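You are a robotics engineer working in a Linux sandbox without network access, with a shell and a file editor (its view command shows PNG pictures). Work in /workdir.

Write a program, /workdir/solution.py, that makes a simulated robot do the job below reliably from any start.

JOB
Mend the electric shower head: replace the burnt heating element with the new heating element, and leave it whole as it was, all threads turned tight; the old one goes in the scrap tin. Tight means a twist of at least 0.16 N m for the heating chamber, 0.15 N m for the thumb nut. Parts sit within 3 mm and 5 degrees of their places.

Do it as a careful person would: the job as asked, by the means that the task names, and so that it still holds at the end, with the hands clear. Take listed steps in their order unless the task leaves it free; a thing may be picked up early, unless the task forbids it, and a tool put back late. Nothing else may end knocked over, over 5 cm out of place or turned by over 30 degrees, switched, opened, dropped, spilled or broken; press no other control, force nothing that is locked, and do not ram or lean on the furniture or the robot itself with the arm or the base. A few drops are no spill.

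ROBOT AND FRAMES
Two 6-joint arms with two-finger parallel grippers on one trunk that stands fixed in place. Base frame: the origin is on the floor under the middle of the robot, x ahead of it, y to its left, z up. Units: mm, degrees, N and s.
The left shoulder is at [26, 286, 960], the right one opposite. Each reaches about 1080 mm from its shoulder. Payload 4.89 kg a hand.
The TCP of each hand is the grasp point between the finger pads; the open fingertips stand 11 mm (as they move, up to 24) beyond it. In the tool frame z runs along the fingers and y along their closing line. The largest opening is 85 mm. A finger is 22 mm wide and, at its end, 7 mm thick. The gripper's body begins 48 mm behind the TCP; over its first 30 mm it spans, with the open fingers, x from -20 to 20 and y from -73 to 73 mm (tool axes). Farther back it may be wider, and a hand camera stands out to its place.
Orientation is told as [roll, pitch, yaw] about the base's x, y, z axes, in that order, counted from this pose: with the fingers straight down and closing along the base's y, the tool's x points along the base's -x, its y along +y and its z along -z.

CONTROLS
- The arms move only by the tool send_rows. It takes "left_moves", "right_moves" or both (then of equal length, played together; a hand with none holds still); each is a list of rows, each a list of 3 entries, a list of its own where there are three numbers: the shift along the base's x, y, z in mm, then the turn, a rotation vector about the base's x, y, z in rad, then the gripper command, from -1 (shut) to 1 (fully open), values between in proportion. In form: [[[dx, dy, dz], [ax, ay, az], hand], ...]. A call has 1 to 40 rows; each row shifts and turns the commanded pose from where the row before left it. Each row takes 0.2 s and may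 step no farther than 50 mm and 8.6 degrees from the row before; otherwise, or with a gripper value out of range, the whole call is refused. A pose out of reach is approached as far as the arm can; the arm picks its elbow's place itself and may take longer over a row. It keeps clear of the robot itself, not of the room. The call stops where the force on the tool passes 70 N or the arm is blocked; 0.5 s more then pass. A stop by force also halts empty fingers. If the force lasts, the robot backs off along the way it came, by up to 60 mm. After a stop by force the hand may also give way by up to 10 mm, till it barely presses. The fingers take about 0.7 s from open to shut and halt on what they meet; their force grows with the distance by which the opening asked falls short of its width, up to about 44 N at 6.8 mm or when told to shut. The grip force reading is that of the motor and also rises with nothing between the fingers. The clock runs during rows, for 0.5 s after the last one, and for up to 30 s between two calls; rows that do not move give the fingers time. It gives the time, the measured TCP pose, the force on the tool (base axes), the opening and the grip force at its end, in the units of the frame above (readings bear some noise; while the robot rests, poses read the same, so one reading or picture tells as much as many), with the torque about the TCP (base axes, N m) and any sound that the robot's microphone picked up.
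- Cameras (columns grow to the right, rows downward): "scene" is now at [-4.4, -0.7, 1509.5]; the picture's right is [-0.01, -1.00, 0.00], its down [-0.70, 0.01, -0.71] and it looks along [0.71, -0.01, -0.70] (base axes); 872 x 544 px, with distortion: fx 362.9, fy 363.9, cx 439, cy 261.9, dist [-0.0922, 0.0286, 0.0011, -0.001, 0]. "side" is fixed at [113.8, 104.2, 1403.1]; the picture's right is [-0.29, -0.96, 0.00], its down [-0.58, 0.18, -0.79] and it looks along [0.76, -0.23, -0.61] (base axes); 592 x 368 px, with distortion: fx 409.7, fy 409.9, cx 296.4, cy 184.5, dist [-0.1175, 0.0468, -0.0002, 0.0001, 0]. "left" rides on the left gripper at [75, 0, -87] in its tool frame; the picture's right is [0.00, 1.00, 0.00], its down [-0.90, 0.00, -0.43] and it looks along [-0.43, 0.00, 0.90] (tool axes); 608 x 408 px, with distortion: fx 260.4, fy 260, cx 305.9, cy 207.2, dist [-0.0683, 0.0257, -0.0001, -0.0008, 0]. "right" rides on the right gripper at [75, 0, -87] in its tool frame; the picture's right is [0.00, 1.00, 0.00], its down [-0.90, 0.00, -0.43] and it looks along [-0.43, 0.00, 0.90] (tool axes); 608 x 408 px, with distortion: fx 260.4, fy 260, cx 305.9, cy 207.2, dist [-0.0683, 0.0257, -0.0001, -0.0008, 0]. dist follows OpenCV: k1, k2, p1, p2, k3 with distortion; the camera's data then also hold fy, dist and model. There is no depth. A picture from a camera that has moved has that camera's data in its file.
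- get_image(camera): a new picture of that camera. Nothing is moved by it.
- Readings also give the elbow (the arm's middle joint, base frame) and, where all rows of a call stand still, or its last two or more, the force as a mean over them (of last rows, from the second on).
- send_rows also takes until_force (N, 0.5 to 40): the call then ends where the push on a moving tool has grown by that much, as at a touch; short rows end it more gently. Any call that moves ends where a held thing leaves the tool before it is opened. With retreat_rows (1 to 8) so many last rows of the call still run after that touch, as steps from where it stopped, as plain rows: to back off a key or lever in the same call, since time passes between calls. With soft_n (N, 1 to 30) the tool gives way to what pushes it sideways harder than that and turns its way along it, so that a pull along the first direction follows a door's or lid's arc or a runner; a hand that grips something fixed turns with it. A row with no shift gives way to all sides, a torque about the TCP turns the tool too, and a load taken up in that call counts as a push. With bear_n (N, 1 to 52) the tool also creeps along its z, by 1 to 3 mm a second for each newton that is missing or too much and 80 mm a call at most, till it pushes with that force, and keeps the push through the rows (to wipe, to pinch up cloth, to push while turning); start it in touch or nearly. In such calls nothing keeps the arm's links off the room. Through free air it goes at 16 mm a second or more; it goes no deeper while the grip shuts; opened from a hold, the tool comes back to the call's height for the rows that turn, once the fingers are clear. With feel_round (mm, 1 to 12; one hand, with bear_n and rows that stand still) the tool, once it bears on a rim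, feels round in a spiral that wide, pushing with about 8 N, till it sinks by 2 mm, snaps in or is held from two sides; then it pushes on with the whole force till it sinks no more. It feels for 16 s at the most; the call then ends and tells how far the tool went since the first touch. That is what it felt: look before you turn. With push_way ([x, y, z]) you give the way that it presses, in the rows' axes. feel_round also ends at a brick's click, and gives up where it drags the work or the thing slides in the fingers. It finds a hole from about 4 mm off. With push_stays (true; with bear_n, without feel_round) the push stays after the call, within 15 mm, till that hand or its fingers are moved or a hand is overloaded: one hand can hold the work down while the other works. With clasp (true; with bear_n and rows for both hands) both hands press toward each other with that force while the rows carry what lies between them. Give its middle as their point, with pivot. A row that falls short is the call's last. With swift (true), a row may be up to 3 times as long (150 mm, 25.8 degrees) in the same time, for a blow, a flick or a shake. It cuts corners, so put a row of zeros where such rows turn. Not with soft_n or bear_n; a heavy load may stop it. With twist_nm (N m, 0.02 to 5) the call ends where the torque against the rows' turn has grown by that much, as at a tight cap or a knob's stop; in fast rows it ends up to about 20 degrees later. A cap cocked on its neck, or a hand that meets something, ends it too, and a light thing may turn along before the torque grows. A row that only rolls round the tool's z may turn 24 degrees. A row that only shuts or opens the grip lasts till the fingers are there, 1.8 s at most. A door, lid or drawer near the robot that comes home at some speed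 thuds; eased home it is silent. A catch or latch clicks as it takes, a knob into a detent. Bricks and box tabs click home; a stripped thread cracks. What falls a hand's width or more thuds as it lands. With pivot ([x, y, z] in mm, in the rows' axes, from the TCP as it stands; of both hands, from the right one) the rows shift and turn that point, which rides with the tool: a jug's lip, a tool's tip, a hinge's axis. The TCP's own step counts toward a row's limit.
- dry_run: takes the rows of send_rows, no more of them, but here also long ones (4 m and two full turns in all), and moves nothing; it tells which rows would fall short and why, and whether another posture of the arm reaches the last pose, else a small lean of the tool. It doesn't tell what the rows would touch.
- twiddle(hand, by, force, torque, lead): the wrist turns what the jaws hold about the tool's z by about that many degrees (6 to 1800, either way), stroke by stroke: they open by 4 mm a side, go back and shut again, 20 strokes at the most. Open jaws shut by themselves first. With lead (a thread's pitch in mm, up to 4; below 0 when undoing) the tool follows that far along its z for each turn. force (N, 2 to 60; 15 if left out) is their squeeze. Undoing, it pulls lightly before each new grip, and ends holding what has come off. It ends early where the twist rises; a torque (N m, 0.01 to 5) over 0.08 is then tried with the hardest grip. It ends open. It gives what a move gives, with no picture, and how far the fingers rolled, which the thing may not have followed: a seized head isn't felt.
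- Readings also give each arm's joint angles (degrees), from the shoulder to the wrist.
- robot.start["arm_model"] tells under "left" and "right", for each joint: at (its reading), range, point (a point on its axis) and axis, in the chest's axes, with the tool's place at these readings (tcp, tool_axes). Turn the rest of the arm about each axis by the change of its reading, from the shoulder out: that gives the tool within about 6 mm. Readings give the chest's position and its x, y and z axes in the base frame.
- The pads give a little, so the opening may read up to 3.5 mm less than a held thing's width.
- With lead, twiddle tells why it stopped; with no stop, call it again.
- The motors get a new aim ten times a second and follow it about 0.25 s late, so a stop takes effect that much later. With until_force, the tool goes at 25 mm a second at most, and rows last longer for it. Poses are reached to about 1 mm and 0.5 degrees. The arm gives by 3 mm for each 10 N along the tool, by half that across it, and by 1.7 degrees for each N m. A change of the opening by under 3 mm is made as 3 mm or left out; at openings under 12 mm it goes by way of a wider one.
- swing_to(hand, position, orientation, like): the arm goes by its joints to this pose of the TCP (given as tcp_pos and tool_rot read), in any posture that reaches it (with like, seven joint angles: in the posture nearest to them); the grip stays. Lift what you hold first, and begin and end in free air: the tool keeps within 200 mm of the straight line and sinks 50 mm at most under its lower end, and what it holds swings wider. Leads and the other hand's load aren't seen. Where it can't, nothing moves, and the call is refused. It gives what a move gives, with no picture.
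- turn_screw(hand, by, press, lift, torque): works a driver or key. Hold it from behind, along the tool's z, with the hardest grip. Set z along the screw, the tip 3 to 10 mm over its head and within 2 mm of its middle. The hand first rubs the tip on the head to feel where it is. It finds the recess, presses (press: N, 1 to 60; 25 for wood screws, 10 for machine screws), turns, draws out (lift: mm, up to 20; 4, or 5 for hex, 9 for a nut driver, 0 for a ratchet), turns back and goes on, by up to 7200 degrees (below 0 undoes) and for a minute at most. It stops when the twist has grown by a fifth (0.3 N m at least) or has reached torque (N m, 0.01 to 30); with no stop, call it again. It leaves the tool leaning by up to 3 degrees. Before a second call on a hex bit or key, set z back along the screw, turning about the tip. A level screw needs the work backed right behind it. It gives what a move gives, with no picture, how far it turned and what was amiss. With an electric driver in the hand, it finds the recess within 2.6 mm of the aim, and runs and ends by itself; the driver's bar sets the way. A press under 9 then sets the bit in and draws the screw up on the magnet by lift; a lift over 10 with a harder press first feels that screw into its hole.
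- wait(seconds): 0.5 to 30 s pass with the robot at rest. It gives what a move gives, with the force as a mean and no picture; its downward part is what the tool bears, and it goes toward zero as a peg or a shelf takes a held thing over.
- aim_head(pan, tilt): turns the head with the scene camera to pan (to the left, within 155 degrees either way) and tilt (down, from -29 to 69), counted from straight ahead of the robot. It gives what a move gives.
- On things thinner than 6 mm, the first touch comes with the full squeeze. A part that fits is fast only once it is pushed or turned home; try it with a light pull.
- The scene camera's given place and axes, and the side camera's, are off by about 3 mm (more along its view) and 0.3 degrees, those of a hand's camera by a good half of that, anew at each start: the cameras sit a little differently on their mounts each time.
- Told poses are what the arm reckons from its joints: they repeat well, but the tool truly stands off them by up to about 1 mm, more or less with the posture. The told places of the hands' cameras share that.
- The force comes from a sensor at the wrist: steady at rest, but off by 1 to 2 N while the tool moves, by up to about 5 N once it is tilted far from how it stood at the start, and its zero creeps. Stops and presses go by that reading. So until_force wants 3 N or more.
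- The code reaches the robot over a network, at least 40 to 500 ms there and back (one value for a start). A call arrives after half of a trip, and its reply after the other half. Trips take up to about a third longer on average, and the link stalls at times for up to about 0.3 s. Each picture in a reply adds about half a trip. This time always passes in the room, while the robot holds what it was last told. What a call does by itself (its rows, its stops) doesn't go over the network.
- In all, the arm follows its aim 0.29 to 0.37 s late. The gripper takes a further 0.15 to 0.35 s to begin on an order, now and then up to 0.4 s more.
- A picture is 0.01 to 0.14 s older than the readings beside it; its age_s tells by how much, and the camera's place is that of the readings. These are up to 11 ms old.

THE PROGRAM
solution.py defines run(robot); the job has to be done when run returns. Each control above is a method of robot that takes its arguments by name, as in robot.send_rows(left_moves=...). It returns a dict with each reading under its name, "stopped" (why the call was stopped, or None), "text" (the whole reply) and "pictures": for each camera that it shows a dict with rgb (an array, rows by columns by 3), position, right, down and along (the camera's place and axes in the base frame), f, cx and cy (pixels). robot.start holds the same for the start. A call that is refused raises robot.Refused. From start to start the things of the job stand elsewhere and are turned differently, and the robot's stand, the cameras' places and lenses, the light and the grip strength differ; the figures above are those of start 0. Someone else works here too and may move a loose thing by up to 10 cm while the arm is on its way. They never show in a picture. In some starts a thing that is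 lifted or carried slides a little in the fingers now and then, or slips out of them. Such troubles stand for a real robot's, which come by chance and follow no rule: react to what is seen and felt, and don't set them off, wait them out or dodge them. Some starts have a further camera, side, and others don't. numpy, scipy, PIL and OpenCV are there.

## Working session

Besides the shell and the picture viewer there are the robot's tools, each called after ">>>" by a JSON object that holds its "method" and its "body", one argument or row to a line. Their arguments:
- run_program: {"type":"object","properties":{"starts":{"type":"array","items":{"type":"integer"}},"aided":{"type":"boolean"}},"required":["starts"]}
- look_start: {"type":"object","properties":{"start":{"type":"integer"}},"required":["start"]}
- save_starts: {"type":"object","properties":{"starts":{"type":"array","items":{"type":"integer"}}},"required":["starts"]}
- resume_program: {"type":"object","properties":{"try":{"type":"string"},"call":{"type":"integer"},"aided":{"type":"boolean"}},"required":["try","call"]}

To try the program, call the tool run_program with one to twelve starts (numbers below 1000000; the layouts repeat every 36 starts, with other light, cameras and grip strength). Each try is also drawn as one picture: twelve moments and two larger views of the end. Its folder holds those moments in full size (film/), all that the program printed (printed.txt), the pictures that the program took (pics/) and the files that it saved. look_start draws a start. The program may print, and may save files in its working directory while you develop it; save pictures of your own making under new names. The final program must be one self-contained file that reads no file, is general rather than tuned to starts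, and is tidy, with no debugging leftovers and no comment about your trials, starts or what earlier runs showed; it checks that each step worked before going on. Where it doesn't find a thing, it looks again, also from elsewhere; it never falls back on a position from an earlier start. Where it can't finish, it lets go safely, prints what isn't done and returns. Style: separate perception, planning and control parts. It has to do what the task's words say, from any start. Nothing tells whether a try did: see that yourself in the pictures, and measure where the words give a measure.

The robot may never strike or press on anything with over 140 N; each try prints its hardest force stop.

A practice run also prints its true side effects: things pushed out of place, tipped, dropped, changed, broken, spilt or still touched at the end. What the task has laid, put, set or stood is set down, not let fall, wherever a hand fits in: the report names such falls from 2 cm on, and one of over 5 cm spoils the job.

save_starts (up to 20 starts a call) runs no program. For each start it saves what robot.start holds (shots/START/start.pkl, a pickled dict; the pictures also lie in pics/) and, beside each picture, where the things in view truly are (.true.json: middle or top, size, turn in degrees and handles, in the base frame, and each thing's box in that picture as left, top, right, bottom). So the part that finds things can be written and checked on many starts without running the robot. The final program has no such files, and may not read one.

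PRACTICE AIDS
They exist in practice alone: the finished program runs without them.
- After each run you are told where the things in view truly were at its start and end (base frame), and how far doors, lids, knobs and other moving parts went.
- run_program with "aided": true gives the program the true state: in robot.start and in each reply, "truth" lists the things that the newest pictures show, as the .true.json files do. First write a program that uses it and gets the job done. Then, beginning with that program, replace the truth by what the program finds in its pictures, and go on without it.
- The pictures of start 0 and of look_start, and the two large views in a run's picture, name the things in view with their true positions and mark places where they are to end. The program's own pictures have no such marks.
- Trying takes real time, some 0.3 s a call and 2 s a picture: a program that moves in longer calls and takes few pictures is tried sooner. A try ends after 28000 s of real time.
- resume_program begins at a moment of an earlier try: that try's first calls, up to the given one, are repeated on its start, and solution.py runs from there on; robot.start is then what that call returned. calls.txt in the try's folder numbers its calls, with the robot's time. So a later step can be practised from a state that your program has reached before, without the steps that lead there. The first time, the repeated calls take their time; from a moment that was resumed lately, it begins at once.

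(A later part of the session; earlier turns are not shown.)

```bash
cd /workdir && cat > cl.sh <<'EOF'
#!/bin/bash
# compact log: cl.sh run from to
sed -E -e 's/STOP stopped in row ([0-9]+).*force on the.*/STOP uf row\1/; s/ r\[[^]]*\]//; s/w\[0, 0, 0\] //; s/d\[-?0.0, -?0.0, -?0.0\] //; s/\{.until_force.: ([0-9.]+)\}/uf\1/; s/, /,/g; s/\([a-z]+\)//g' runs/$1/log.txt | cut -c1-${4:-190} | sed -n "$2,$3p"
EOF
chmod +x cl.sh; ./cl.sh 016_start7 150 290
```

```text
148  281.8 bring/take_off/unscrew/on_thread R n3 g0  -> p[854.8,-99.3,823.3] F[-0.3,0.2,0.8] Tz0.00 w48.0  
149  283.7 bring/take_off/unscrew/on_thread R n6 d[0.0,0.0,3.5] g0  -> p[854.9,-99.3,826.7] F[0.5,0.6,-0.8] Tz0.00 w48.0  
150  285.0 bring/take_off/unscrew/on_thread R n3 d[0.0,0.0,-3.5] g0  -> p[854.9,-99.3,823.3] F[0.9,1.5,-0.6] Tz0.01 w48.0  
151  286.9 bring/take_off R n6 d[0.0,0.0,12.0] g0  -> p[854.5,-99.2,835.6] F[1.1,0.5,-1.2] Tz-0.01 w48.0  
152  288.6 bring/take_off/rise R n5 d[0.0,0.0,49.9] g0  -> p[854.8,-100.4,885.5] F[1.0,0.2,-0.8] Tz-0.01 w48.0  
153  289.6 bring/take_off/rise R n1 d[0.1,0.6,2.2] g0  -> p[854.6,-98.9,887.7] F[0.7,-0.1,0.0] Tz-0.01 w48.0  
154    PIC d029 right bring/take_off | HELD heating chamber local [0.4,0.1,-1.0] tilt 0 yaw 60
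155  296.9 bring/lay_aside R n20 d[-264.0,36.0,-66.0] w[0,0,-75] g0  -> p[590.4,-62.7,821.8] F[0.4,-0.2,0.6] Tz0.01 w48.0  
156    PIC d030 right bring/lay_aside | HELD heating chamber local [1.4,-0.3,-0.9] tilt 0 yaw 61
157  297.9 bring/lay_aside R n1 d[-0.3,1.3,-9.0] g0  -> p[589.4,-61.7,813.5] F[1.1,-0.1,-0.1] Tz0.02 w48.0  
158  298.8 bring/lay_aside R n1 d[1.2,-0.8,-0.8] g0  -> p[591.7,-62.8,812.5] F[0.8,0.3,0.8] Tz0.00 w48.0  
159  300.7 bring/lay_aside R n7 d[0.0,0.0,-13.0] g0 uf3.5 -> p[591.2,-62.7,804.8] F[0.7,0.8,1.4] Tz0.01 w48.0  STOP uf row6
160  302.2 bring/lay_aside/let_go R n2 g64  -> p[591.2,-62.7,804.8] F[0.7,0.7,0.8] Tz0.02 w64.0  
161  304.0 bring/lay_aside/let_go/rise R n5 d[0.0,0.0,91.2] g64  -> p[591.3,-62.7,895.8] F[0.6,0.3,0.3] Tz0.00 w64.0  
162    PIC d031 right bring/lay_aside | NOW heating chamber [591.0,-63.0,792.0] tilt 0 yaw 164.0
163  307.1 bring/take_off/over_head R n11 d[264.3,-37.3,-48.0] g64  -> p[855.0,-100.2,847.9] F[0.7,-0.1,0.4] Tz0.01 w64.0  
164  308.6 bring/take_off/over_head R n2 g43  -> p[855.1,-100.3,847.4] F[0.7,0.4,0.1] Tz0.01 w42.9  
165    PIC d032 right bring/take_off/over_head
166  310.9 bring/take_off/close_on R n7 d[0.0,0.5,-32.7] g43 uf8.0 -> p[855.4,-99.2,814.6] F[1.4,0.5,0.7] Tz0.03 w42.9  
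167  312.4 bring/take_off/close_on R n2 g0  -> p[855.3,-99.2,814.8] F[0.5,0.3,0.8] Tz0.03 w25.0  
168  314.3 bring/take_off R n6 d[0.0,0.0,12.0] g0  -> p[855.3,-99.3,826.7] F[1.1,0.3,-0.6] Tz-0.01 w25.0 HEARD pop 
169  315.9 bring/take_off/rise R n4 d[0.0,0.0,41.0] g0  -> p[854.8,-99.0,867.3] F[0.5,0.7,-0.6] Tz0.00 w25.0  
170    PIC d033 right bring/take_off | HELD burnt heating element local [0.0,-0.1,-0.5] tilt 0 yaw -141
171  319.9 bring/scrap R n13 d[143.5,-140.8,-1.1] w[38,-33,-86] g0  -> p[998.1,-239.8,866.3] F[0.0,-0.5,0.8] Tz0.07 w25.0  
172    PIC d034 right bring/scrap | HELD burnt heating element local [0.3,0.6,-0.4] tilt 40 yaw -134
173  322.0 bring/scrap R n4 d[0.0,0.0,-58.0] g0  -> p[998.2,-239.7,808.0] F[0.7,-0.6,0.6] Tz0.09 w25.0  
174  324.4 bring/scrap R n12 d[0.0,0.0,-24.0] g0 uf3.5 -> p[998.3,-239.9,795.9] F[0.7,-0.1,1.6] Tz0.07 w25.0  STOP uf row9
175  325.9 bring/scrap/let_go R n2 g41  -> p[998.3,-239.9,795.9] F[0.5,-0.6,0.9] Tz0.10 w40.3  
176  327.6 bring/scrap/let_go/rise R n5 d[0.0,0.0,82.0] g41  -> p[998.3,-240.2,877.6] F[-0.1,-0.9,0.0] Tz0.10 w40.3  
177    PIC d035 right bring/scrap | NOW burnt heating element [1003.0,-198.0,756.0] tilt 90 yaw 112.0
178  329.7 bring/fetch_spare/over_head R n5 d[-143.5,140.8,-45.9] w[-8,39,0] g41  -> p[854.2,-98.7,832.3] F[0.6,0.1,0.2] Tz0.00 w40.3  
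179    PIC d036 right bring/fetch_spare/over_head
180  331.3 bring/fetch_spare/release_head L n2 g40  -> p[781.2,-43.8,777.6] F[1.1,-1.2,0.1] Tz0.03 w40.3  
181  333.0 bring/fetch_spare/release_head L n5 d[-26.7,20.1,55.1] g40  -> p[755.0,-23.2,832.6] F[1.2,-1.0,-0.5] Tz0.00 w40.3  
182  334.0 bring/fetch_spare/release_head L n1 d[-1.8,-1.2,-0.8] g40  -> p[752.6,-25.3,831.9] F[1.5,-1.3,-0.3] Tz0.02 w40.3  
183  337.5 bring/fetch_spare/release_head L n14 d[-303.2,444.4,248.2] w[17,47,33] g40  -> p[449.2,418.8,1079.6] F[0.4,-0.9,0.0] Tz0.03 w40.3  
184  338.4 bring/fetch_spare/release_head L n1 d[0.8,1.2,0.4] g40  -> p[449.3,420.3,1079.7] F[0.6,-0.8,0.0] Tz0.01 w40.3  
185  340.8 bring/fetch_spare R n8 d[-221.9,219.3,49.3] w[0,0,36] g40  -> p[632.9,120.3,881.0] F[0.7,-0.2,0.4] Tz0.00 w40.3  
186  342.3 bring/fetch_spare R n2 g60  -> p[633.4,120.4,881.2] F[0.7,0.3,0.1] Tz0.01 w60.5  
187    PIC d037 right bring/fetch_spare | NOW scrap tin [1020.0,-236.0,744.0] tilt None yaw -61.0
188  346.0 bring/fetch_spare/close_on R n14 d[0.0,0.0,-70.0] g60 uf8.0 -> p[633.2,120.1,810.7] F[0.7,0.6,1.0] Tz0.02 w60.5  
189  347.9 bring/fetch_spare/close_on R n2 g0  -> p[633.3,120.1,810.9] F[0.7,0.7,1.2] Tz0.02 w25.0  
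190  349.6 bring/fetch_spare R n5 d[0.0,0.0,14.0] g0  -> p[633.1,120.1,825.2] F[0.2,0.4,-0.3] Tz-0.01 w25.0  
191  350.9 bring/fetch_spare/rise R n3 d[0.0,0.0,40.0] g0  -> p[633.4,120.2,865.5] F[0.8,0.6,-0.2] Tz-0.01 w25.0  
192    PIC d038 right bring/fetch_spare | HELD new heating element local [0.2,0.2,-0.3] tilt 0 yaw -90
193  353.8 bring/plug_in/over_head R n10 d[221.8,-218.6,3.0] w[0,0,6] g0  -> p[854.9,-98.3,867.9] F[0.2,0.2,1.3] Tz0.01 w25.0  
194    PIC d039 right bring/plug_in/over_head | HELD new heating element local [0.6,-0.4,0.1] tilt 0 yaw -89 | NOW scrap tin [1020.0,-236.0,756.0] tilt 0 yaw -61.0
195  359.1 bring/plug_in/hold_head L n14 d[303.3,-442.1,-248.2] w[-17,-47,-33] g40  -> p[753.0,-22.6,832.2] F[1.0,-1.2,0.3] Tz0.03 w40.3  
196    PIC d040 right bring/plug_in/hold_head | HELD new heating element local [0.3,-0.3,0.0] tilt 0 yaw -89
197  362.6 bring/plug_in/hold_head L n13 d[26.7,-20.1,-55.1] g40 uf12.0 -> p[780.6,-41.5,777.2] F[0.9,-1.1,0.0] Tz0.05 w40.3  
198  364.3 bring/plug_in/hold_head L n2 g0  -> p[780.6,-41.4,777.2] F[1.0,-1.1,0.0] Tz0.02 w21.1  
199    PIC d041 right bring/plug_in/over_head | HELD new heating element local [0.4,-0.2,0.0] tilt 0 yaw -89
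200  366.1 bring/plug_in/lower_into_place R n4 d[0.8,-0.2,-39.0] w[0,0,-1] g0  -> p[856.1,-98.6,828.7] F[0.6,1.1,0.0] Tz0.01 w25.0  
201  368.2 bring/plug_in/lower_into_place R n8 d[0.0,0.0,-19.5] g0 uf4.0 -> p[856.2,-98.8,816.0] F[0.6,0.5,0.6] Tz0.02 w25.0  STOP uf row7
PECK new heating element [0. 0.] [0.83 0.  ] -0.8
202  369.6 bring/plug_in R n3 g0  -> p[856.2,-98.8,816.1] F[0.7,0.4,0.2] Tz0.01 w25.0  
203  370.9 bring/plug_in R n3 d[0.0,0.0,-1.5] g0  -> p[856.2,-98.8,816.0] F[0.5,0.6,2.4] Tz0.01 w25.0  
204  372.2 bring/plug_in R n3 d[0.0,0.0,-1.5] g0  -> p[856.2,-98.8,815.9] F[-0.3,0.4,6.3] Tz0.02 w25.0  
205  373.6 bring/plug_in R n3 d[0.0,0.0,-1.5] g0  -> p[856.3,-98.8,815.9] F[-0.7,0.1,7.8] Tz0.02 w25.0  
206  374.9 bring/plug_in R n3 d[0.0,0.0,-1.5] g0  -> p[856.4,-98.8,815.8] F[-1.4,0.1,11.7] Tz0.03 w25.0  
207  376.2 bring/plug_in R n3 d[0.0,0.0,-1.5] g0  -> p[856.4,-98.7,815.8] F[-2.3,-0.1,13.5] Tz0.03 w25.0  
208  377.5 bring/plug_in R n3 d[0.0,0.0,-1.5] g0  -> p[856.5,-98.7,815.7] F[-2.7,-0.4,16.9] Tz0.04 w25.0  
209  378.8 bring/plug_in R n3 d[0.0,0.0,-1.5] g0  -> p[856.2,-98.7,814.8] F[-3.9,-1.0,17.4] Tz0.03 w25.0 HEARD snap 
210  380.2 bring/plug_in R n3 d[0.0,0.0,-1.5] g0  -> p[856.2,-98.7,814.8] F[-4.3,-1.3,21.0] Tz0.04 w25.0  
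211  381.6 bring/plug_in R n3 d[0.0,0.0,-1.5] g0  -> p[856.2,-98.6,814.8] F[-4.9,-1.5,22.5] Tz0.04 w25.0  
212  383.3 bring/plug_in R n5 d[0.0,0.0,6.8] g0  -> p[856.3,-98.6,814.8] F[-1.9,-0.3,11.8] Tz0.04 w25.0  
213  384.8 bring/plug_in R n4 d[0.0,0.0,1.5] g0  -> p[856.2,-98.7,814.8] F[-0.4,2.0,8.3] Tz0.03 w25.0  
214  386.3 bring/plug_in R n4 d[0.0,0.0,-1.5] g0  -> p[856.3,-98.7,814.8] F[-1.3,1.4,11.6] Tz0.03 w25.0  
215  388.3 bring/plug_in/let_go R n2 g41  -> p[856.2,-98.6,814.7] F[0.5,0.8,0.5] Tz0.01 w40.6  
216  389.4 bring/plug_in/let_go/rise R n2 d[0.0,0.0,38.8] g41  -> p[856.1,-99.4,848.0] F[1.0,0.5,-0.9] Tz-0.01 w40.6  
217    PIC d042 right bring/plug_in | NOW new heating element [856.0,-99.0,780.0] tilt 0 yaw -38.0
218  393.5 bring/pick_up R n16 d[-264.6,35.9,48.0] w[0,0,-30] g41  -> p[590.7,-63.1,896.0] F[0.7,0.5,0.4] Tz0.01 w40.6  
219  395.1 bring/pick_up R n2 g72  -> p[590.7,-63.1,896.0] F[0.7,0.7,0.5] Tz0.01 w71.7  
220    PIC d043 right bring/pick_up
221  399.7 bring/pick_up/close_on R n19 d[0.0,0.0,-90.3] g72 uf8.0 -> p[590.9,-62.7,804.3] F[0.8,0.2,0.8] Tz0.02 w71.7  
222  402.1 bring/pick_up/close_on R n2 g0  -> p[590.9,-62.7,804.6] F[0.2,-0.1,0.3] Tz0.02 w47.7  
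223  403.2 bring/pick_up/rise R n2 d[0.0,0.0,16.0] g0  -> p[590.9,-62.7,820.3] F[0.3,-0.1,0.2] Tz0.00 w47.7  
224  404.1 bring/pick_up/rise R n1 d[0.1,-0.3,1.4] g0  -> p[591.7,-62.7,822.4] F[0.1,0.5,-0.3] Tz0.00 w47.7  
225    PIC d044 right bring/pick_up | HELD heating chamber local [-0.2,-0.4,-1.3] tilt 0 yaw 142
226  409.0 bring/put_on/over_head R n19 d[264.8,-35.9,66.0] g0  -> p[855.2,-98.2,888.4] F[0.2,-0.1,0.8] Tz0.01 w47.7  
227    PIC d045 right bring/put_on/over_head | HELD heating chamber local [-0.9,-0.1,-1.3] tilt 0 yaw 142
228  411.7 bring/put_on R n8 w[0,0,158] g0  -> p[855.5,-98.7,887.8] F[1.1,0.1,0.4] Tz0.01 w47.7  
229    PIC d046 right bring/put_on | HELD heating chamber local [-0.5,0.3,-0.9] tilt 1 yaw 143
230  414.9 bring/put_on R n12 d[0.1,0.1,-55.0] g0 uf6.0 -> p[855.6,-98.6,832.9] F[0.3,0.4,0.4] Tz0.02 w47.7  
231  417.0 bring/put_on/lower_into_place R n7 d[0.0,0.0,-16.0] g0 uf4.0 -> p[855.7,-98.4,822.8] F[0.6,0.5,1.9] Tz0.01 w47.7  STOP uf row7
PECK heating chamber [0. 0.] [0.04 0.3 ] -0.9
232  425.5 bring/put_on/screw_on R n37 w[0,0,-332] g0 {'bear_n': 4.0,'twist_nm': 0.11} -> p[855.9,-98.7,819.9] F[0.4,0.1,3.5] Tz0.04 w47.7  
233  427.1 bring/put_on/screw_on/regrip R n2 g62  -> p[855.8,-98.7,818.9] F[0.4,0.7,0.7] Tz0.02 w61.4  
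234  431.0 bring/put_on/screw_on/regrip R n16 w[0,0,332] g62  -> p[855.3,-98.6,818.7] F[0.3,0.3,0.7] Tz0.01 w61.4  
235  431.9 bring/put_on/screw_on/regrip/close_on R n1 d[0.0,0.0,2.2] g62 uf8.0 -> p[855.2,-98.6,820.7] F[0.1,0.3,0.5] Tz-0.01 w61.4  
236  434.1 bring/put_on/screw_on/regrip/close_on R n2 g0  -> p[855.2,-98.6,820.7] F[0.2,0.5,0.4] Tz0.00 w47.4  
237  444.2 bring/put_on/screw_on R n37 w[0,0,-332] g0 {'bear_n': 4.0,'twist_nm': 0.11} -> p[855.1,-98.6,818.1] F[0.0,0.6,4.8] Tz0.04 w47.4  
238  446.1 bring/put_on/screw_on/regrip R n2 g62  -> p[855.1,-98.6,818.2] F[0.0,0.9,0.2] Tz0.01 w61.4  
239  450.1 bring/put_on/screw_on/regrip R n16 w[0,0,332] g62  -> p[855.1,-98.5,816.7] F[0.2,0.6,0.1] Tz0.01 w61.4  
240  451.0 bring/put_on/screw_on/regrip/close_on R n1 d[0.0,0.0,1.2] g62 uf8.0 -> p[855.0,-98.4,817.7] F[0.0,0.5,0.1] Tz0.00 w61.4  
241  453.1 bring/put_on/screw_on/regrip/close_on R n2 g0  -> p[855.0,-98.3,818.0] F[0.7,-0.1,0.6] Tz0.01 w47.7  
242  454.9 bring/put_on/screw_on R n37 d[0.0,0.0,-2.8] w[0,0,-333] g0 {'twist_nm': 0.11} -> p[855.0,-98.6,817.7] F[1.0,0.7,0.6] Tz-0.17 w47.7  STOP stopped in row 7 (right hand): the torque 
243  456.5 bring/put_on/screw_on R n4 w[0,0,-4] g0  -> p[854.9,-98.7,817.7] F[0.1,0.3,-0.2] Tz0.21 w47.7  
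244  458.0 bring/put_on/screw_on R n4 w[0,0,-4] g0  -> p[854.8,-98.8,817.6] F[0.1,0.1,0.1] Tz0.24 w47.7  
245  459.5 bring/put_on/screw_on R n4 w[0,0,-4] g0  -> p[854.8,-98.8,817.6] F[-0.1,0.5,0.1] Tz0.29 w47.7  
246  461.1 bring/put_on/screw_on R n4 w[0,0,-4] g0  -> p[854.8,-98.8,817.6] F[0.2,0.2,0.2] Tz0.29 w47.7  
247  462.6 bring/put_on/screw_on R n4 w[0,0,-4] g0  -> p[854.7,-99.2,817.6] F[-1.3,-1.4,0.6] Tz0.65 w47.7  
248  464.1 bring/put_on/let_go R n2 g64  -> p[854.8,-99.0,817.9] F[0.6,0.7,0.1] Tz0.00 w63.7  
249  465.8 bring/put_on/let_go/rise R n5 d[0.0,0.0,80.3] g64  -> p[854.8,-99.2,898.3] F[0.2,-0.2,-0.3] Tz-0.02 w63.7  
250    PIC d047 right bring/put_on | NOW heating chamber [855.0,-100.0,804.0] tilt 0 yaw -39.0
251  468.9 bring/pick_up R n11 d[-180.0,-24.4,-92.0] w[0,0,-29] g64  -> p[674.7,-123.1,805.9] F[0.0,0.7,0.7] Tz0.01 w63.7  
252  470.4 bring/pick_up R n2 g46  -> p[674.6,-123.1,805.7] F[0.0,0.8,0.7] Tz0.01 w45.4  
253    PIC d048 right bring/pick_up
254  472.9 bring/pick_up/close_on R n8 d[0.0,0.0,-36.1] g46 uf8.0 -> p[674.4,-122.9,769.7] F[1.1,-0.1,0.9] Tz0.02 w45.4  
255  474.6 bring/pick_up/close_on R n2 g0  -> p[674.4,-122.9,769.7] F[1.1,0.3,1.1] Tz0.03 w22.1  
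256  475.7 bring/pick_up/rise R n2 d[0.0,0.0,16.0] g0  -> p[674.4,-122.9,785.8] F[0.7,0.0,0.4] Tz-0.01 w22.1  
257    PIC d049 right bring/pick_up | HELD sieve disc local [0.1,-0.6,-0.1] tilt 0 yaw -24
258  478.8 bring/put_on/over_head R n11 d[179.9,23.4,116.0] w[0,0,1] g0  -> p[854.9,-100.1,901.8] F[0.4,0.1,0.1] Tz0.00 w22.1  
259    PIC d050 right bring/put_on/over_head | HELD sieve disc local [-0.1,-0.1,-0.1] tilt 0 yaw -23
260  479.8 bring/put_on/lower_into_place R n1 d[0.0,0.7,-11.0] g0  -> p[854.4,-99.1,891.0] F[0.9,0.1,0.3] Tz0.02 w22.1  
261  485.1 bring/put_on/lower_into_place R n24 d[0.0,0.0,-58.0] g0 uf4.0 -> p[854.5,-99.1,839.9] F[0.2,0.9,1.2] Tz0.01 w22.1  STOP uf row24
PECK sieve disc [0. 0.] [-0.37 -0.15] -0.0
262  486.9 bring/put_on/let_go R n2 g38  -> p[854.4,-99.1,839.9] F[0.2,0.7,0.9] Tz0.01 w38.1  
263  488.2 bring/put_on/let_go/rise R n3 d[0.0,0.0,58.1] g38  -> p[854.9,-99.1,898.5] F[0.2,0.3,-0.4] Tz-0.01 w38.1  
264    PIC d051 right bring/put_on | NOW sieve disc [855.0,-99.0,817.0] tilt 0 yaw 68.0
265  490.5 bring/pick_up R n5 d[0.1,-193.0,-58.0] w[0,0,1] g38  -> p[855.4,-292.5,840.7] F[0.6,0.3,0.6] Tz0.01 w38.1  
266  492.1 bring/pick_up R n2 g53  -> p[855.2,-292.5,840.3] F[0.3,-0.1,0.5] Tz0.00 w52.8  
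267    PIC d052 right bring/pick_up
268  494.5 bring/pick_up/close_on R n8 d[0.0,0.0,-37.5] g53 uf8.0 -> p[855.1,-292.4,802.8] F[0.8,-0.3,1.1] Tz0.01 w52.8  
269  496.2 bring/pick_up/close_on R n2 g0  -> p[855.0,-292.5,802.8] F[0.8,-0.4,0.7] Tz0.00 w28.8  
270  497.4 bring/pick_up/rise R n2 d[0.0,0.0,16.0] g0  -> p[855.2,-292.7,818.2] F[0.1,0.1,-0.9] Tz0.00 w28.8  
271    PIC d053 right bring/pick_up | HELD spray face local [-0.6,0.1,0.7] tilt 0 yaw -129
272  500.7 bring/put_on/over_head R n12 d[0.4,193.0,116.0] w[0,0,1] g0  -> p[855.1,-98.9,934.4] F[0.8,0.0,-0.1] Tz0.01 w28.8  
273    PIC d054 right bring/put_on/over_head | HELD spray face local [-0.8,-0.1,-0.1] tilt 0 yaw -129
274  503.4 bring/put_on R n9 d[-0.6,0.0,-43.0] g0 uf6.0 -> p[854.4,-99.0,891.4] F[0.7,0.6,-0.2] Tz0.02 w28.8  
275  507.7 bring/put_on/lower_into_place R n19 d[0.0,0.0,-46.0] g0 uf4.0 -> p[854.7,-99.2,853.1] F[0.6,0.7,0.9] Tz0.02 w28.8  STOP uf row18
PECK spray face [0. 0.] [-0.33 -0.07] 0.6
276  509.4 bring/put_on/let_go R n2 g45  -> p[854.7,-99.2,853.1] F[0.6,0.9,0.3] Tz0.02 w45.1  
277  510.7 bring/put_on/let_go/rise R n3 d[0.0,0.0,44.9] g45  -> p[854.3,-99.3,898.3] F[0.9,0.8,1.0] Tz-0.02 w45.1  
278    PIC d055 right bring/put_on | NOW spray face [855.0,-99.0,814.0] tilt 0 yaw -36.0
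279  513.4 bring/pick_up R n9 d[-47.8,-96.1,-98.0] w[0,0,1] g45  -> p[806.6,-195.6,800.1] F[1.0,0.7,0.4] Tz0.02 w44.8  
280  515.1 bring/pick_up R n2 g47  -> p[806.6,-195.7,800.3] F[0.7,0.6,0.3] Tz0.02 w48.0  
281    PIC d056 right bring/pick_up
282  517.4 bring/pick_up/close_on R n7 d[0.0,0.0,-33.6] g47 uf8.0 -> p[806.2,-195.4,766.1] F[0.4,1.1,0.3] Tz0.01 w48.0  
283  519.7 bring/pick_up/close_on R n2 g18  -> p[806.2,-195.4,766.0] F[0.4,0.9,0.4] Tz0.01 w20.8  
284  520.9 bring/pick_up/rise R n2 d[0.0,0.0,16.0] g18  -> p[806.3,-195.4,782.3] F[0.6,0.2,0.2] Tz-0.01 w20.8  
```

```bash
cd /workdir && ./cl.sh 016_start7 291 400 170 | grep -v -e regrip | sed 's/bring\///'; for s in 9 10 12 14 15 16; do echo "== $s"; grep "screw_on" runs/016_start$s/log.txt | grep -v regrip | sed -E 's/.*screw_on\((.*)\) R n([0-9]+).* w\[0, 0, (-?[0-9]+)\].*p\[.*, .*, ([0-9.]+)\] r\[.*, .*, (.*)\] F\[.*, .*, (.*)\] Tz([-0-9.]+) w([0-9.]+) ?(HEARD [a-z]+)?.*/\1 \3 z\4 y\5 T\7 w\8 \9/' | sed 's/chamber/C/; s/nut/N/' | tr '\n' '|'; echo; done
```

```text
285    PIC d057 right pick_up | HELD seal ring local [-0.5,0.2,-1.1] tilt 1 yaw -87
286  523.5 put_on/over_head R n9 d[47.9,96.0,116.0] w[0,0,1] g18  -> p[854.2,-98.8,898.0] F[0.2,0.6,-0.2] Tz0.00 w20.8  
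287    PIC d058 right put_on/over_head | HELD seal ring local [0.1,0.2,-0.4] tilt 0 yaw -87
288  524.6 put_on/lower_into_place R n1 d[0.0,0.0,-11.0] g18  -> p[854.4,-99.3,887.2] F[1.0,0.7,0.9] Tz0.02 w20.8  
289  527.5 put_on/lower_into_place R n12 d[0.0,0.0,-30.0] g18 uf4.0 -> p[854.6,-99.2,863.9] F[0.8,0.1,1.6] Tz0.01 w22.7  STOP uf row12
PECK seal ring [0. 0.] [-0.3  -0.28] -0.5
290  528.9 put_on/let_go R n2 g39  -> p[854.6,-99.2,863.9] F[0.7,0.0,1.0] Tz0.01 w39.0  
291  530.0 put_on/let_go/rise R n2 d[0.0,0.0,34.1] g39  -> p[854.4,-99.2,897.8] F[0.6,0.7,-0.5] Tz-0.01 w39.0  
292    PIC d059 right put_on | NOW seal ring [855.0,-99.0,842.0] tilt 0 yaw 8.0
293  532.9 pick_up R n10 d[-96.9,-50.0,-92.0] w[0,0,-29] g39  -> p[757.3,-149.4,805.6] F[0.6,0.3,0.4] Tz0.01 w39.0  
294  534.4 pick_up R n2 g49  -> p[757.2,-149.4,805.7] F[0.8,0.5,0.6] Tz0.00 w49.3  
295    PIC d060 right pick_up
296  536.8 pick_up/close_on R n8 d[0.0,0.0,-39.8] g49 uf8.0 -> p[757.5,-149.4,765.8] F[0.2,0.1,0.7] Tz0.01 w49.3  
297  538.6 pick_up/close_on R n2 g0  -> p[757.5,-149.4,765.8] F[0.1,0.0,1.1] Tz0.01 w25.0  
298  539.7 pick_up/rise R n2 d[0.0,0.0,16.0] g0  -> p[757.3,-149.3,781.6] F[0.8,0.5,-0.2] Tz-0.01 w25.0  
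299    PIC d061 right pick_up | HELD thumb nut local [-1.5,-0.1,-0.6] tilt 0 yaw 109
300  542.4 put_on/over_head R n9 d[96.3,48.7,116.0] w[0,0,1] g0  -> p[853.6,-100.9,897.2] F[0.2,0.3,0.1] Tz0.00 w25.0  
301  543.3 put_on/over_head R n1 d[0.7,0.6,1.0] g0  -> p[854.8,-100.1,898.2] F[0.7,0.7,0.1] Tz-0.01 w25.0  
302    PIC d062 right put_on/over_head | HELD thumb nut local [-1.1,0.3,-1.0] tilt 0 yaw 109
303  545.4 put_on R n6 w[0,0,112] g0  -> p[854.6,-99.9,899.0] F[0.4,0.2,0.6] Tz0.00 w25.0  
304    PIC d063 right put_on | HELD thumb nut local [-0.6,0.1,-0.2] tilt 0 yaw 108
305  546.5 put_on/lower_into_place R n1 d[0.6,1.3,-8.0] g0  -> p[855.0,-98.9,890.9] F[-0.1,0.0,0.7] Tz0.01 w25.0  
306  548.7 put_on/lower_into_place R n7 d[0.0,0.0,-17.0] g0 uf4.0 -> p[855.8,-99.1,879.6] F[0.6,-0.3,0.3] Tz0.01 w25.0  STOP uf row7
PECK thumb nut [0. 0.] [ 0.88 -0.18] -0.6
307  554.2 put_on/screw_on R n24 w[0,0,-332] g0 {'bear_n': 4.0,'twist_nm': 0.11} -> p[855.6,-99.2,878.1] F[2.3,0.1,2.7] Tz0.03 w25.0  
312  567.6 put_on/screw_on R n24 w[0,0,-332] g0 {'bear_n': 4.0,'twist_nm': 0.11} -> p[855.3,-99.1,878.2] F[-0.2,-0.2,3.5] Tz0.02 w25.6  
317  582.0 put_on/screw_on R n24 d[0.0,0.0,-1.2] w[0,0,-332] g0 {'twist_nm': 0.11} -> p[855.4,-99.0,877.1] F[-0.7,0.4,-1.2] Tz-0.01 w25.9  
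322  597.8 put_on/screw_on R n24 d[0.0,0.0,-1.2] w[0,0,-332] g0 {'twist_nm': 0.11} -> p[855.7,-99.1,876.7] F[0.0,0.7,-1.3] Tz0.00 w25.9  
327  613.2 put_on/screw_on R n24 d[0.0,0.0,-1.2] w[0,0,-332] g0 {'twist_nm': 0.11} -> p[855.0,-99.1,877.4] F[1.5,0.2,-0.7] Tz0.00 w25.3  
332  629.0 put_on/screw_on R n24 d[0.0,0.0,-1.2] w[0,0,-332] g0 {'twist_nm': 0.11} -> p[855.3,-99.1,876.9] F[0.1,0.6,-0.6] Tz-0.01 w25.0  
337  641.8 put_on/screw_on R n24 d[0.0,0.0,-1.2] w[0,0,-332] g0 {'twist_nm': 0.11} -> p[855.4,-98.7,877.4] F[1.4,1.0,0.0] Tz-0.13 w25.0  STOP stopped in row 14 (rig
338  643.3 put_on/screw_on R n4 w[0,0,-4] g0  -> p[855.4,-98.8,877.4] F[0.4,0.6,0.2] Tz0.09 w25.0  
339  644.9 put_on/screw_on R n4 w[0,0,-4] g0  -> p[855.4,-98.9,877.4] F[0.9,-0.4,0.8] Tz0.07 w25.0  
340  646.4 put_on/screw_on R n4 w[0,0,-4] g0  -> p[855.5,-98.9,877.4] F[0.6,-0.4,0.4] Tz0.11 w25.0  
341  647.9 put_on/screw_on R n4 w[0,0,-4] g0  -> p[855.5,-99.0,877.4] F[0.6,-0.6,0.6] Tz0.12 w25.0  
342  649.4 put_on/screw_on R n4 w[0,0,-4] g0  -> p[855.6,-99.1,877.4] F[1.1,-0.3,0.4] Tz0.16 w25.0  
343  651.0 put_on/screw_on R n4 w[0,0,-4] g0  -> p[855.6,-99.3,877.4] F[0.2,-0.3,0.2] Tz0.21 w25.0  
344  652.5 put_on/screw_on R n4 w[0,0,-4] g0  -> p[855.9,-99.8,877.6] F[0.3,-1.0,0.4] Tz0.22 w25.3  
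345  654.0 put_on/screw_on R n4 w[0,0,-4] g0  -> p[855.9,-99.7,877.6] F[0.4,-1.0,0.5] Tz0.22 w25.3  
346  655.5 put_on/screw_on R n4 w[0,0,-4] g0  -> p[855.8,-99.6,877.5] F[0.1,-1.2,0.0] Tz0.21 w25.6  
347  657.1 put_on/screw_on R n4 w[0,0,-4] g0  -> p[855.7,-99.7,877.5] F[-0.2,0.0,1.2] Tz0.17 w25.9  
348  658.6 put_on/screw_on R n4 w[0,0,-4] g0  -> p[855.7,-99.5,877.5] F[0.3,-1.0,0.0] Tz0.14 w25.9  
349  660.1 put_on/screw_on R n4 w[0,0,-4] g0  -> p[855.6,-99.5,877.5] F[1.4,0.0,0.7] Tz0.17 w25.9  
350  661.6 put_on/screw_on R n4 w[0,0,-4] g0  -> p[855.5,-99.5,877.5] F[0.6,-0.5,0.7] Tz0.11 w25.6  
351  663.1 put_on/screw_on R n4 w[0,0,-4] g0  -> p[855.5,-99.5,877.5] F[0.7,0.1,0.4] Tz0.08 w25.6  
352  664.7 put_on/screw_on R n4 w[0,0,-4] g0  -> p[855.5,-99.5,877.5] F[0.1,0.3,0.5] Tz-0.01 w25.3  
353  666.2 put_on/screw_on R n4 w[0,0,-4] g0  -> p[855.5,-99.5,877.5] F[0.2,0.6,-0.4] Tz0.17 w25.0  
354  667.8 put_on/screw_on R n4 w[0,0,-4] g0  -> p[855.4,-99.5,877.5] F[-0.4,0.5,0.2] Tz0.24 w25.3  
355  669.3 put_on/screw_on R n4 w[0,0,-4] g0  -> p[855.0,-99.3,877.1] F[0.2,0.3,1.1] Tz0.21 w25.3  
356  670.8 put_on/screw_on R n4 w[0,0,-4] g0  -> p[854.9,-99.3,877.1] F[0.7,0.8,0.3] Tz0.21 w25.6  
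357  672.3 put_on/screw_on R n4 w[0,0,-4] g0  -> p[854.9,-99.2,877.1] F[0.8,0.5,0.5] Tz0.17 w25.9  
358  673.9 put_on/screw_on R n4 w[0,0,-4] g0  -> p[854.9,-99.2,877.1] F[0.8,0.2,0.1] Tz0.15 w25.9  
359  675.4 put_on/screw_on R n4 w[0,0,-4] g0  -> p[854.9,-99.1,877.1] F[0.7,1.3,0.4] Tz0.13 w25.9  
360  676.9 put_on/screw_on R n4 w[0,0,-4] g0  -> p[855.0,-99.1,877.1] F[0.9,0.7,1.3] Tz0.11 w25.6  
361  678.4 put_on/screw_on R n4 w[0,0,-4] g0  -> p[855.0,-99.1,877.1] F[1.3,0.6,0.7] Tz0.07 w25.6  
362  680.0 put_on/screw_on R n4 w[0,0,-4] g0  -> p[855.1,-99.1,877.1] F[0.2,-0.1,-0.1] Tz0.02 w25.3  
363  681.5 put_on/screw_on R n4 w[0,0,-4] g0  -> p[855.1,-99.0,877.1] F[0.6,0.9,0.0] Tz0.16 w25.0  
364  683.0 put_on/screw_on R n4 w[0,0,-4] g0  -> p[855.1,-98.9,877.0] F[0.6,0.3,0.2] Tz0.26 w25.3  
365  684.5 put_on/let_go R n2 g41  -> p[855.1,-98.9,877.1] F[0.7,0.5,0.4] Tz-0.01 w41.3  
366  685.7 put_on/let_go/rise R n2 d[0.0,0.0,24.6] g41  -> p[855.5,-98.9,901.8] F[0.3,-0.1,0.0] Tz-0.02 w41.3  
367    PIC d064 right put_on | NOW thumb nut [855.0,-100.0,853.0] tilt 0 yaw -104.0
368  687.5 release_head L n2 g40  -> p[780.4,-42.1,777.2] F[1.1,-0.7,0.2] Tz0.00 w40.3  
369  689.2 release_head L n5 d[-26.7,20.1,55.1] g40  -> p[753.4,-21.6,832.2] F[1.5,-1.1,-0.9] Tz-0.03 w40.3  
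370  692.8 release_head L n14 d[-303.3,442.1,248.2] w[17,47,33] g40  -> p[449.6,421.0,1080.1] F[1.1,0.3,0.3] Tz0.00 w40.3  
371    PIC d065 right 
== 9
C -332 z820.1 y-146.0 T0.06 w47.7 |C -332 z818.3 y-146.0 T0.06 w47.7 |C -332 z817.5 y145.8 T-0.12 w47.7 |C -4 z817.4 y143.2 T0.20 w47.7 |C -4 z817.4 y139.3 T0.25 w47.7 |C -4 z817.4 y135.4 T0.29 w47.7 |C -4 z817.3 y131.2 T0.30 w47.7 |N -332 z878.6 y-146.3 T0.03 w24.8 |N -332 z878.0 y-146.2 T0.04 w25.7 |N -332 z876.3 y-146.0 T0.03 w26.0 |N -332 z876.8 y-146.1 T0.00 w26.0 |N -332 z876.9 y-146.4 T0.04 w25.1 |N -332 z876.6 y-146.0 T0.03 w24.8 |N -332 z876.9 y3.7 T-0.08 w24.8 |N -4 z876.9 y0.9 T0.07 w24.8 |N -4 z876.8 y-3.1 T0.15 w24.8 |N -4 z876.8 y-7.2 T0.13 w24.8 |N -4 z876.8 y-11.2 T0.16 w24.8 |N -4 z876.8 y-15.0 T0.18 w24.8 |N -4 z876.8 y-18.9 T0.19 w24.8 |N -4 z876.8 y-23.0 T0.22 w24.8 |N -4 z876.8 y-26.9 T0.26 w25.1 |
== 10
C -332 z823.7 y-150.6 T0.04 w47.5 |C -332 z818.1 y-150.5 T0.03 w47.5 |C -332 z817.2 y143.7 T-0.17 w47.5 |C -4 z817.2 y140.5 T0.18 w47.5 |C -4 z817.1 y136.5 T0.20 w47.5 |C -4 z817.1 y132.4 T0.25 w47.5 |C -4 z817.1 y128.7 T0.25 w47.5 |C -4 z817.1 y124.7 T0.42 w47.5 |N -332 z878.6 y-150.6 T0.02 w24.8 |N -332 z878.2 y-150.4 T0.02 w25.7 |N -332 z877.2 y-150.1 T-0.02 w25.9 |N -332 z876.8 y-149.8 T-0.01 w25.7 |N -332 z877.0 y-149.9 T0.00 w25.1 |N -332 z876.8 y-150.5 T-0.01 w24.8 |N -332 z877.2 y-4.3 T-0.14 w24.8 |N -4 z877.2 y-7.5 T0.09 w24.8 |N -4 z877.2 y-11.7 T0.10 w24.8 |N -4 z877.2 y-15.4 T0.10 w24.8 |N -4 z877.2 y-19.5 T0.14 w24.8 |N -4 z877.2 y-23.3 T0.16 w24.8 |N -4 z877.2 y-27.2 T0.21 w25.1 |N -4 z877.2 y-31.2 T0.24 w25.1 |N -4 z877.1 y-35.4 T0.22 w25.7 |N -4 z877.1 y-39.4 T0.20 w25.7 |N -4 z877.1 y-43.3 T0.17 w25.9 |N -4 z877.1 y-47.4 T0.12 w25.9 |N -4 z877.0 y-51.6 T0.13 w25.9 |N -4 z877.0 y-55.6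 T0.09 w25.7 |N -4 z877.0 y-59.5 T0.04 w25.1 |N -4 z877.0 y-63.7 T0.06 w24.8 |N -4 z877.0 y-67.5 T0.17 w24.8 |N -4 z877.0 y-71.2 T0.24 w25.1 |N -4 z877.0 y-75.4 T0.22 w25.7 |N -4 z876.9 y-79.3 T0.18 w25.7 |N -4 z876.9 y-83.4 T0.18 w25.9 |N -4 z876.9 y-87.6 T0.14 w25.9 |N -4 z876.9 y-91.6 T0.12 w25.9 |N -4 z876.9 y-95.5 T0.09 w25.7 |N -4 z876.9 y-99.8 T-0.04 w25.1 |N -4 z876.9 y-103.7 T0.12 w24.8 |N -4 z876.9 y-107.5 T0.23 w24.8 |N -4 z876.9 y-111.2 T0.27 w25.1 |
== 12
C -332 z819.4 y-155.4 T0.04 w47.6 |C -332 z819.5 y-155.0 T0.02 w47.3 |C -332 z818.5 y138.6 T-0.18 w47.6 |C -4 z818.5 y135.6 T0.18 w47.6 |C -4 z818.5 y132.0 T0.21 w47.6 |C -4 z818.4 y127.9 T0.24 w47.6 |C -4 z818.4 y124.0 T0.27 w47.6 |C -4 z818.3 y120.2 T0.51 w47.6 |N -332 z878.4 y-155.2 T0.01 w26.0 |N -332 z878.1 y-155.5 T0.01 w26.0 |N -332 z877.6 y-154.9 T-0.02 w25.2 |N -332 z877.0 y-154.7 T-0.01 w24.8 |N -332 z877.2 y-155.2 T-0.03 w25.7 |N -332 z876.8 y-155.0 T-0.02 w26.0 |N -332 z877.7 y3.9 T-0.14 w24.8 |N -4 z877.7 y0.6 T0.13 w24.8 |N -4 z877.7 y-3.3 T0.16 w24.8 |N -4 z877.6 y-7.3 T0.19 w24.8 |N -4 z877.6 y-11.4 T0.22 w25.2 |N -4 z877.6 y-15.2 T0.25 w25.2 |
== 14
C -332 z820.6 y-160.0 T0.05 w47.3 |C -332 z818.1 y-160.2 T0.05 w47.6 |C -332 z817.1 y131.9 T-0.15 w47.6 |C -4 z817.1 y128.6 T0.22 w47.6 |C -4 z817.1 y124.5 T0.25 w47.6 |C -4 z817.0 y120.7 T0.27 w47.6 |C -4 z817.0 y116.9 T0.30 w47.6 |N -332 z878.5 y-160.3 T0.04 w25.2 |N -332 z878.2 y-160.2 T0.03 w25.2 |N -332 z875.6 y-160.5 T0.04 w25.5 |N -332 z875.3 y-160.5 T0.01 w26.0 |N -332 z875.6 y-160.2 T-0.02 w25.5 |N -332 z875.7 y-160.2 T0.02 w24.9 |N -332 z876.0 y-1.8 T-0.08 w24.9 |N -4 z876.0 y-5.2 T0.11 w24.9 |N -4 z876.0 y-9.2 T0.08 w24.9 |N -4 z875.9 y-13.2 T0.13 w24.9 |N -4 z875.9 y-17.1 T0.15 w24.9 |N -4 z875.9 y-21.0 T0.19 w24.9 |N -4 z875.9 y-25.0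 T0.18 w24.9 |N -4 z875.8 y-29.1 T0.23 w24.9 |N -4 z875.8 y-32.8 T0.24 w24.9 |N -4 z875.9 y-36.8 T0.31 w25.2 |
== 15
C -332 z820.5 y-145.9 T0.04 w47.6 |C -332 z818.1 y-145.8 T0.01 w47.6 |C -332 z817.8 y148.8 T-0.13 w47.9 |C -4 z817.7 y145.8 T0.16 w47.9 |C -4 z817.7 y142.0 T0.22 w47.9 |C -4 z817.7 y138.1 T0.25 w47.9 |C -4 z817.6 y134.3 T0.29 w47.9 |C -4 z817.6 y130.2 T0.27 w47.9 |C -4 z817.6 y126.7 T0.52 w47.6 |N -332 z878.7 y-145.6 T-0.01 w25.2 |N -332 z877.7 y-146.0 T0.03 w24.9 |N -332 z876.6 y-145.9 T0.02 w25.5 |N -332 z877.1 y-146.0 T0.01 w26.0 |N -332 z876.6 y-146.0 T0.00 w25.5 |N -332 z876.6 y-145.7 T0.02 w24.9 |N -332 z877.3 y10.8 T-0.12 w24.9 |N -4 z877.3 y8.7 T0.07 w24.9 |N -4 z877.3 y4.7 T0.08 w24.9 |N -4 z877.3 y0.8 T0.11 w24.9 |N -4 z877.3 y-3.3 T0.12 w24.9 |N -4 z877.3 y-7.2 T0.16 w24.9 |N -4 z877.3 y-11.1 T0.17 w24.9 |N -4 z877.2 y-15.2 T0.21 w25.2 |N -4 z877.3 y-19.0 T0.28 w25.2 |
== 16
C -332 z819.7 y169.4 T0.03 w48.0 |C -332 z817.8 y169.9 T0.04 w48.0 |C -332 z816.9 y102.0 T-0.16 w48.0 |C -4 z816.9 y99.2 T0.20 w48.0 |C -4 z816.8 y95.3 T0.23 w48.0 |C -4 z816.8 y91.4 T0.27 w48.0 |C -4 z816.8 y87.5 T0.28 w48.0 |C -4 z816.6 y84.2 T0.73 w48.0 |N -332 z878.7 y169.8 T0.02 w24.9 |N -333 z877.7 y169.9 T0.02 w25.5 |N -332 z876.5 y169.9 T0.01 w26.1 |N -332 z876.8 y170.1 T0.00 w25.5 |N -332 z877.0 y169.9 T0.00 w25.2 |N -332 z877.0 y170.0 T-0.03 w25.2 |N -331 z876.9 y-32.6 T-0.10 w25.2 |N -4 z877.0 y-35.6 T0.04 w25.2 |N -4 z877.0 y-39.5 T0.06 w24.9 |N -4 z877.0 y-43.6 T0.09 w24.9 |N -4 z876.9 y-47.6 T0.10 w24.9 |N -4 z876.9 y-51.5 T0.13 w24.9 |N -4 z876.9 y-55.4 T0.16 w24.9 |N -4 z876.9 y-59.2 T0.23 w24.9 |N -4 z876.9 y-63.1 T0.24 w24.9 |N -4 z876.9 y-67.1 T0.27 w24.9 |
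```

```bash
cd /workdir && ls runs/016_start7 | grep -v '^d0' ; cat runs/016_start7/printed.txt; tail -5 runs/016_start7/calls.txt; ls runs/016_start7/*.txt runs/016_start7/*.json 2>/dev/null
```

```text
calls.txt
film
film.png
log.txt
pics
printed.txt
solution.py
367 685.7 s get_image
368 687.5 s send_rows
369 689.2 s send_rows
370 692.8 s send_rows
371 692.9 s get_image
runs/016_start7/calls.txt
runs/016_start7/log.txt
runs/016_start7/printed.txt
```

```bash
cd /workdir && ./cl.sh 016_start7 312 346 170 | sed 's/bring\/put_on\///'; grep -n "STOP" runs/016_start13/log.txt | tail -1 | cut -c1-520; grep -h "NOW" runs/016_start8/log.txt | tail -3 | cut -c1-700; grep -h "STOP" runs/016_start7/log.txt | sed -n '1p;14,15p' | sed 's/.*STOP//' 
```

```text
305  546.5 lower_into_place R n1 d[0.6,1.3,-8.0] g0  -> p[855.0,-98.9,890.9] F[-0.1,0.0,0.7] Tz0.01 w25.0  
306  548.7 lower_into_place R n7 d[0.0,0.0,-17.0] g0 uf4.0 -> p[855.8,-99.1,879.6] F[0.6,-0.3,0.3] Tz0.01 w25.0  STOP uf row7
PECK thumb nut [0. 0.] [ 0.88 -0.18] -0.6
307  554.2 screw_on R n24 w[0,0,-332] g0 {'bear_n': 4.0,'twist_nm': 0.11} -> p[855.6,-99.2,878.1] F[2.3,0.1,2.7] Tz0.03 w25.0  
308  555.7 screw_on/regrip R n2 g39  -> p[854.6,-98.9,877.3] F[0.6,0.1,0.4] Tz0.01 w39.0  
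309  559.6 screw_on/regrip R n16 w[0,0,332] g39  -> p[855.1,-98.8,877.2] F[0.9,-0.1,0.4] Tz0.00 w39.0  
310  560.6 screw_on/regrip/close_on R n1 d[0.0,0.0,2.2] g39 uf8.0 -> p[855.3,-98.8,879.2] F[0.8,0.0,1.2] Tz-0.01 w39.0  
311  562.1 screw_on/regrip/close_on R n2 g0  -> p[855.3,-99.0,879.3] F[1.0,-0.3,0.7] Tz0.00 w25.6  
312  567.6 screw_on R n24 w[0,0,-332] g0 {'bear_n': 4.0,'twist_nm': 0.11} -> p[855.3,-99.1,878.2] F[-0.2,-0.2,3.5] Tz0.02 w25.6  
313  569.1 screw_on/regrip R n2 g39  -> p[855.3,-99.1,876.5] F[0.4,-0.1,0.8] Tz0.00 w39.7  
314  573.1 screw_on/regrip R n16 w[0,0,332] g39  -> p[855.3,-98.9,876.8] F[0.0,0.5,0.1] Tz0.00 w39.7  
315  574.0 screw_on/regrip/close_on R n1 d[0.0,0.0,0.9] g39 uf8.0 -> p[855.2,-98.8,877.8] F[0.0,0.4,-0.3] Tz0.00 w39.7  
316  575.5 screw_on/regrip/close_on R n2 g0  -> p[855.2,-98.9,877.7] F[0.0,0.1,-0.1] Tz0.00 w25.9  
317  582.0 screw_on R n24 d[0.0,0.0,-1.2] w[0,0,-332] g0 {'twist_nm': 0.11} -> p[855.4,-99.0,877.1] F[-0.7,0.4,-1.2] Tz-0.01 w25.9  
318  584.4 screw_on/regrip R n2 g39  -> p[854.9,-98.9,877.8] F[0.5,-0.3,-0.1] Tz0.00 w38.7  
319  588.3 screw_on/regrip R n16 w[0,0,332] g39  -> p[855.3,-99.1,877.0] F[0.6,0.1,-0.2] Tz0.00 w38.7  
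320  589.3 screw_on/regrip/close_on R n1 g39 uf8.0 -> p[855.3,-99.2,877.1] F[0.9,0.2,-0.5] Tz-0.01 w38.7  
321  591.0 screw_on/regrip/close_on R n2 g0  -> p[855.3,-99.2,877.1] F[0.5,0.0,-0.1] Tz-0.01 w25.9  
322  597.8 screw_on R n24 d[0.0,0.0,-1.2] w[0,0,-332] g0 {'twist_nm': 0.11} -> p[855.7,-99.1,876.7] F[0.0,0.7,-1.3] Tz0.00 w25.9  
323  600.2 screw_on/regrip R n2 g39  -> p[855.5,-99.1,877.8] F[0.3,0.5,0.4] Tz0.01 w40.0  
324  604.2 screw_on/regrip R n16 w[0,0,332] g39  -> p[855.5,-98.9,878.0] F[0.4,-0.1,0.4] Tz-0.01 w40.0  
325  605.1 screw_on/regrip/close_on R n1 g39 uf8.0 -> p[855.5,-98.9,878.1] F[0.4,0.1,0.7] Tz-0.01 w40.0  
326  606.8 screw_on/regrip/close_on R n2 g0  -> p[855.6,-99.0,878.1] F[0.5,-1.0,0.9] Tz0.00 w25.3  
327  613.2 screw_on R n24 d[0.0,0.0,-1.2] w[0,0,-332] g0 {'twist_nm': 0.11} -> p[855.0,-99.1,877.4] F[1.5,0.2,-0.7] Tz0.00 w25.3  
328  615.6 screw_on/regrip R n2 g39  -> p[855.0,-99.1,877.4] F[0.3,0.3,0.2] Tz-0.02 w39.0  
329  619.6 screw_on/regrip R n16 w[0,0,332] g39  -> p[855.0,-98.9,877.6] F[0.4,-0.3,0.2] Tz-0.01 w39.0  
330  620.5 screw_on/regrip/close_on R n1 g39 uf8.0 -> p[855.0,-98.8,877.6] F[0.3,-0.3,0.3] Tz-0.01 w39.0  
331  622.2 screw_on/regrip/close_on R n2 g0  -> p[855.0,-99.0,877.7] F[0.3,-0.8,0.6] Tz-0.01 w25.3  
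332  629.0 screw_on R n24 d[0.0,0.0,-1.2] w[0,0,-332] g0 {'twist_nm': 0.11} -> p[855.3,-99.1,876.9] F[0.1,0.6,-0.6] Tz-0.01 w25.0  
333  631.5 screw_on/regrip R n2 g39  -> p[855.2,-98.8,877.8] F[1.0,0.4,-0.1] Tz-0.01 w39.0  
334  635.4 screw_on/regrip R n16 w[0,0,332] g39  -> p[855.1,-98.6,877.9] F[0.1,0.2,0.0] Tz-0.01 w39.0  
335  636.3 screw_on/regrip/close_on R n1 g39 uf8.0 -> p[855.1,-98.6,877.9] F[0.1,0.2,0.0] Tz-0.01 w39.0  
336  637.8 screw_on/regrip/close_on R n2 g0  -> p[855.1,-98.7,878.0] F[0.2,0.0,0.0] Tz-0.01 w25.6  
337  641.8 screw_on R n24 d[0.0,0.0,-1.2] w[0,0,-332] g0 {'twist_nm': 0.11} -> p[855.4,-98.7,877.4] F[1.4,1.0,0.0] Tz-0.13 w25.0  STOP stopped in row 14 (rig
338  643.3 screw_on R n4 w[0,0,-4] g0  -> p[855.4,-98.8,877.4] F[0.4,0.6,0.2] Tz0.09 w25.0  
101: 99  216.8 bring(face)/lay_aside(face) R n13 d[108.0, -132.0, -116.0] w[0, 0, 0] g0  -> p[877.8, -265.8, 818.7] r[-0.3, 0.2, -47.2] F[-0.1, -0.2, 0.7] Tz0.03 w0.0  STOP stopped in row 13 (right hand): the held thing left the tool; the commanded pose is now the measured one
185    PIC d037 right bring(new)/fetch_spare | NOW scrap tin [1011.0, -229.0, 744.0] tilt None yaw -29.0
192    PIC d039 right bring(new)/plug_in(new)/over_head(new) | HELD new heating element local [0.0, -0.2, 0.0] tilt 0 yaw -78 | NOW scrap tin [1011.0, -229.0, 756.0] tilt 0 yaw -29.0
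195    PIC d040 right bring(new)/plug_in(new)/hold_head | NOW shower body [676.0, -7.0, 765.0] tilt 0 yaw -101.0 | HELD new heating element local [0.1, 0.0, 0.0] tilt 0 yaw -78
 stopped in row 6 (right hand): the force on the tool changed by as much as was asked; the commanded pose now lies on the row's line, as far along as the tool got
 stopped in row 14 (right hand): the torque grew by the amount asked; the commanded pose is now the measured one
```

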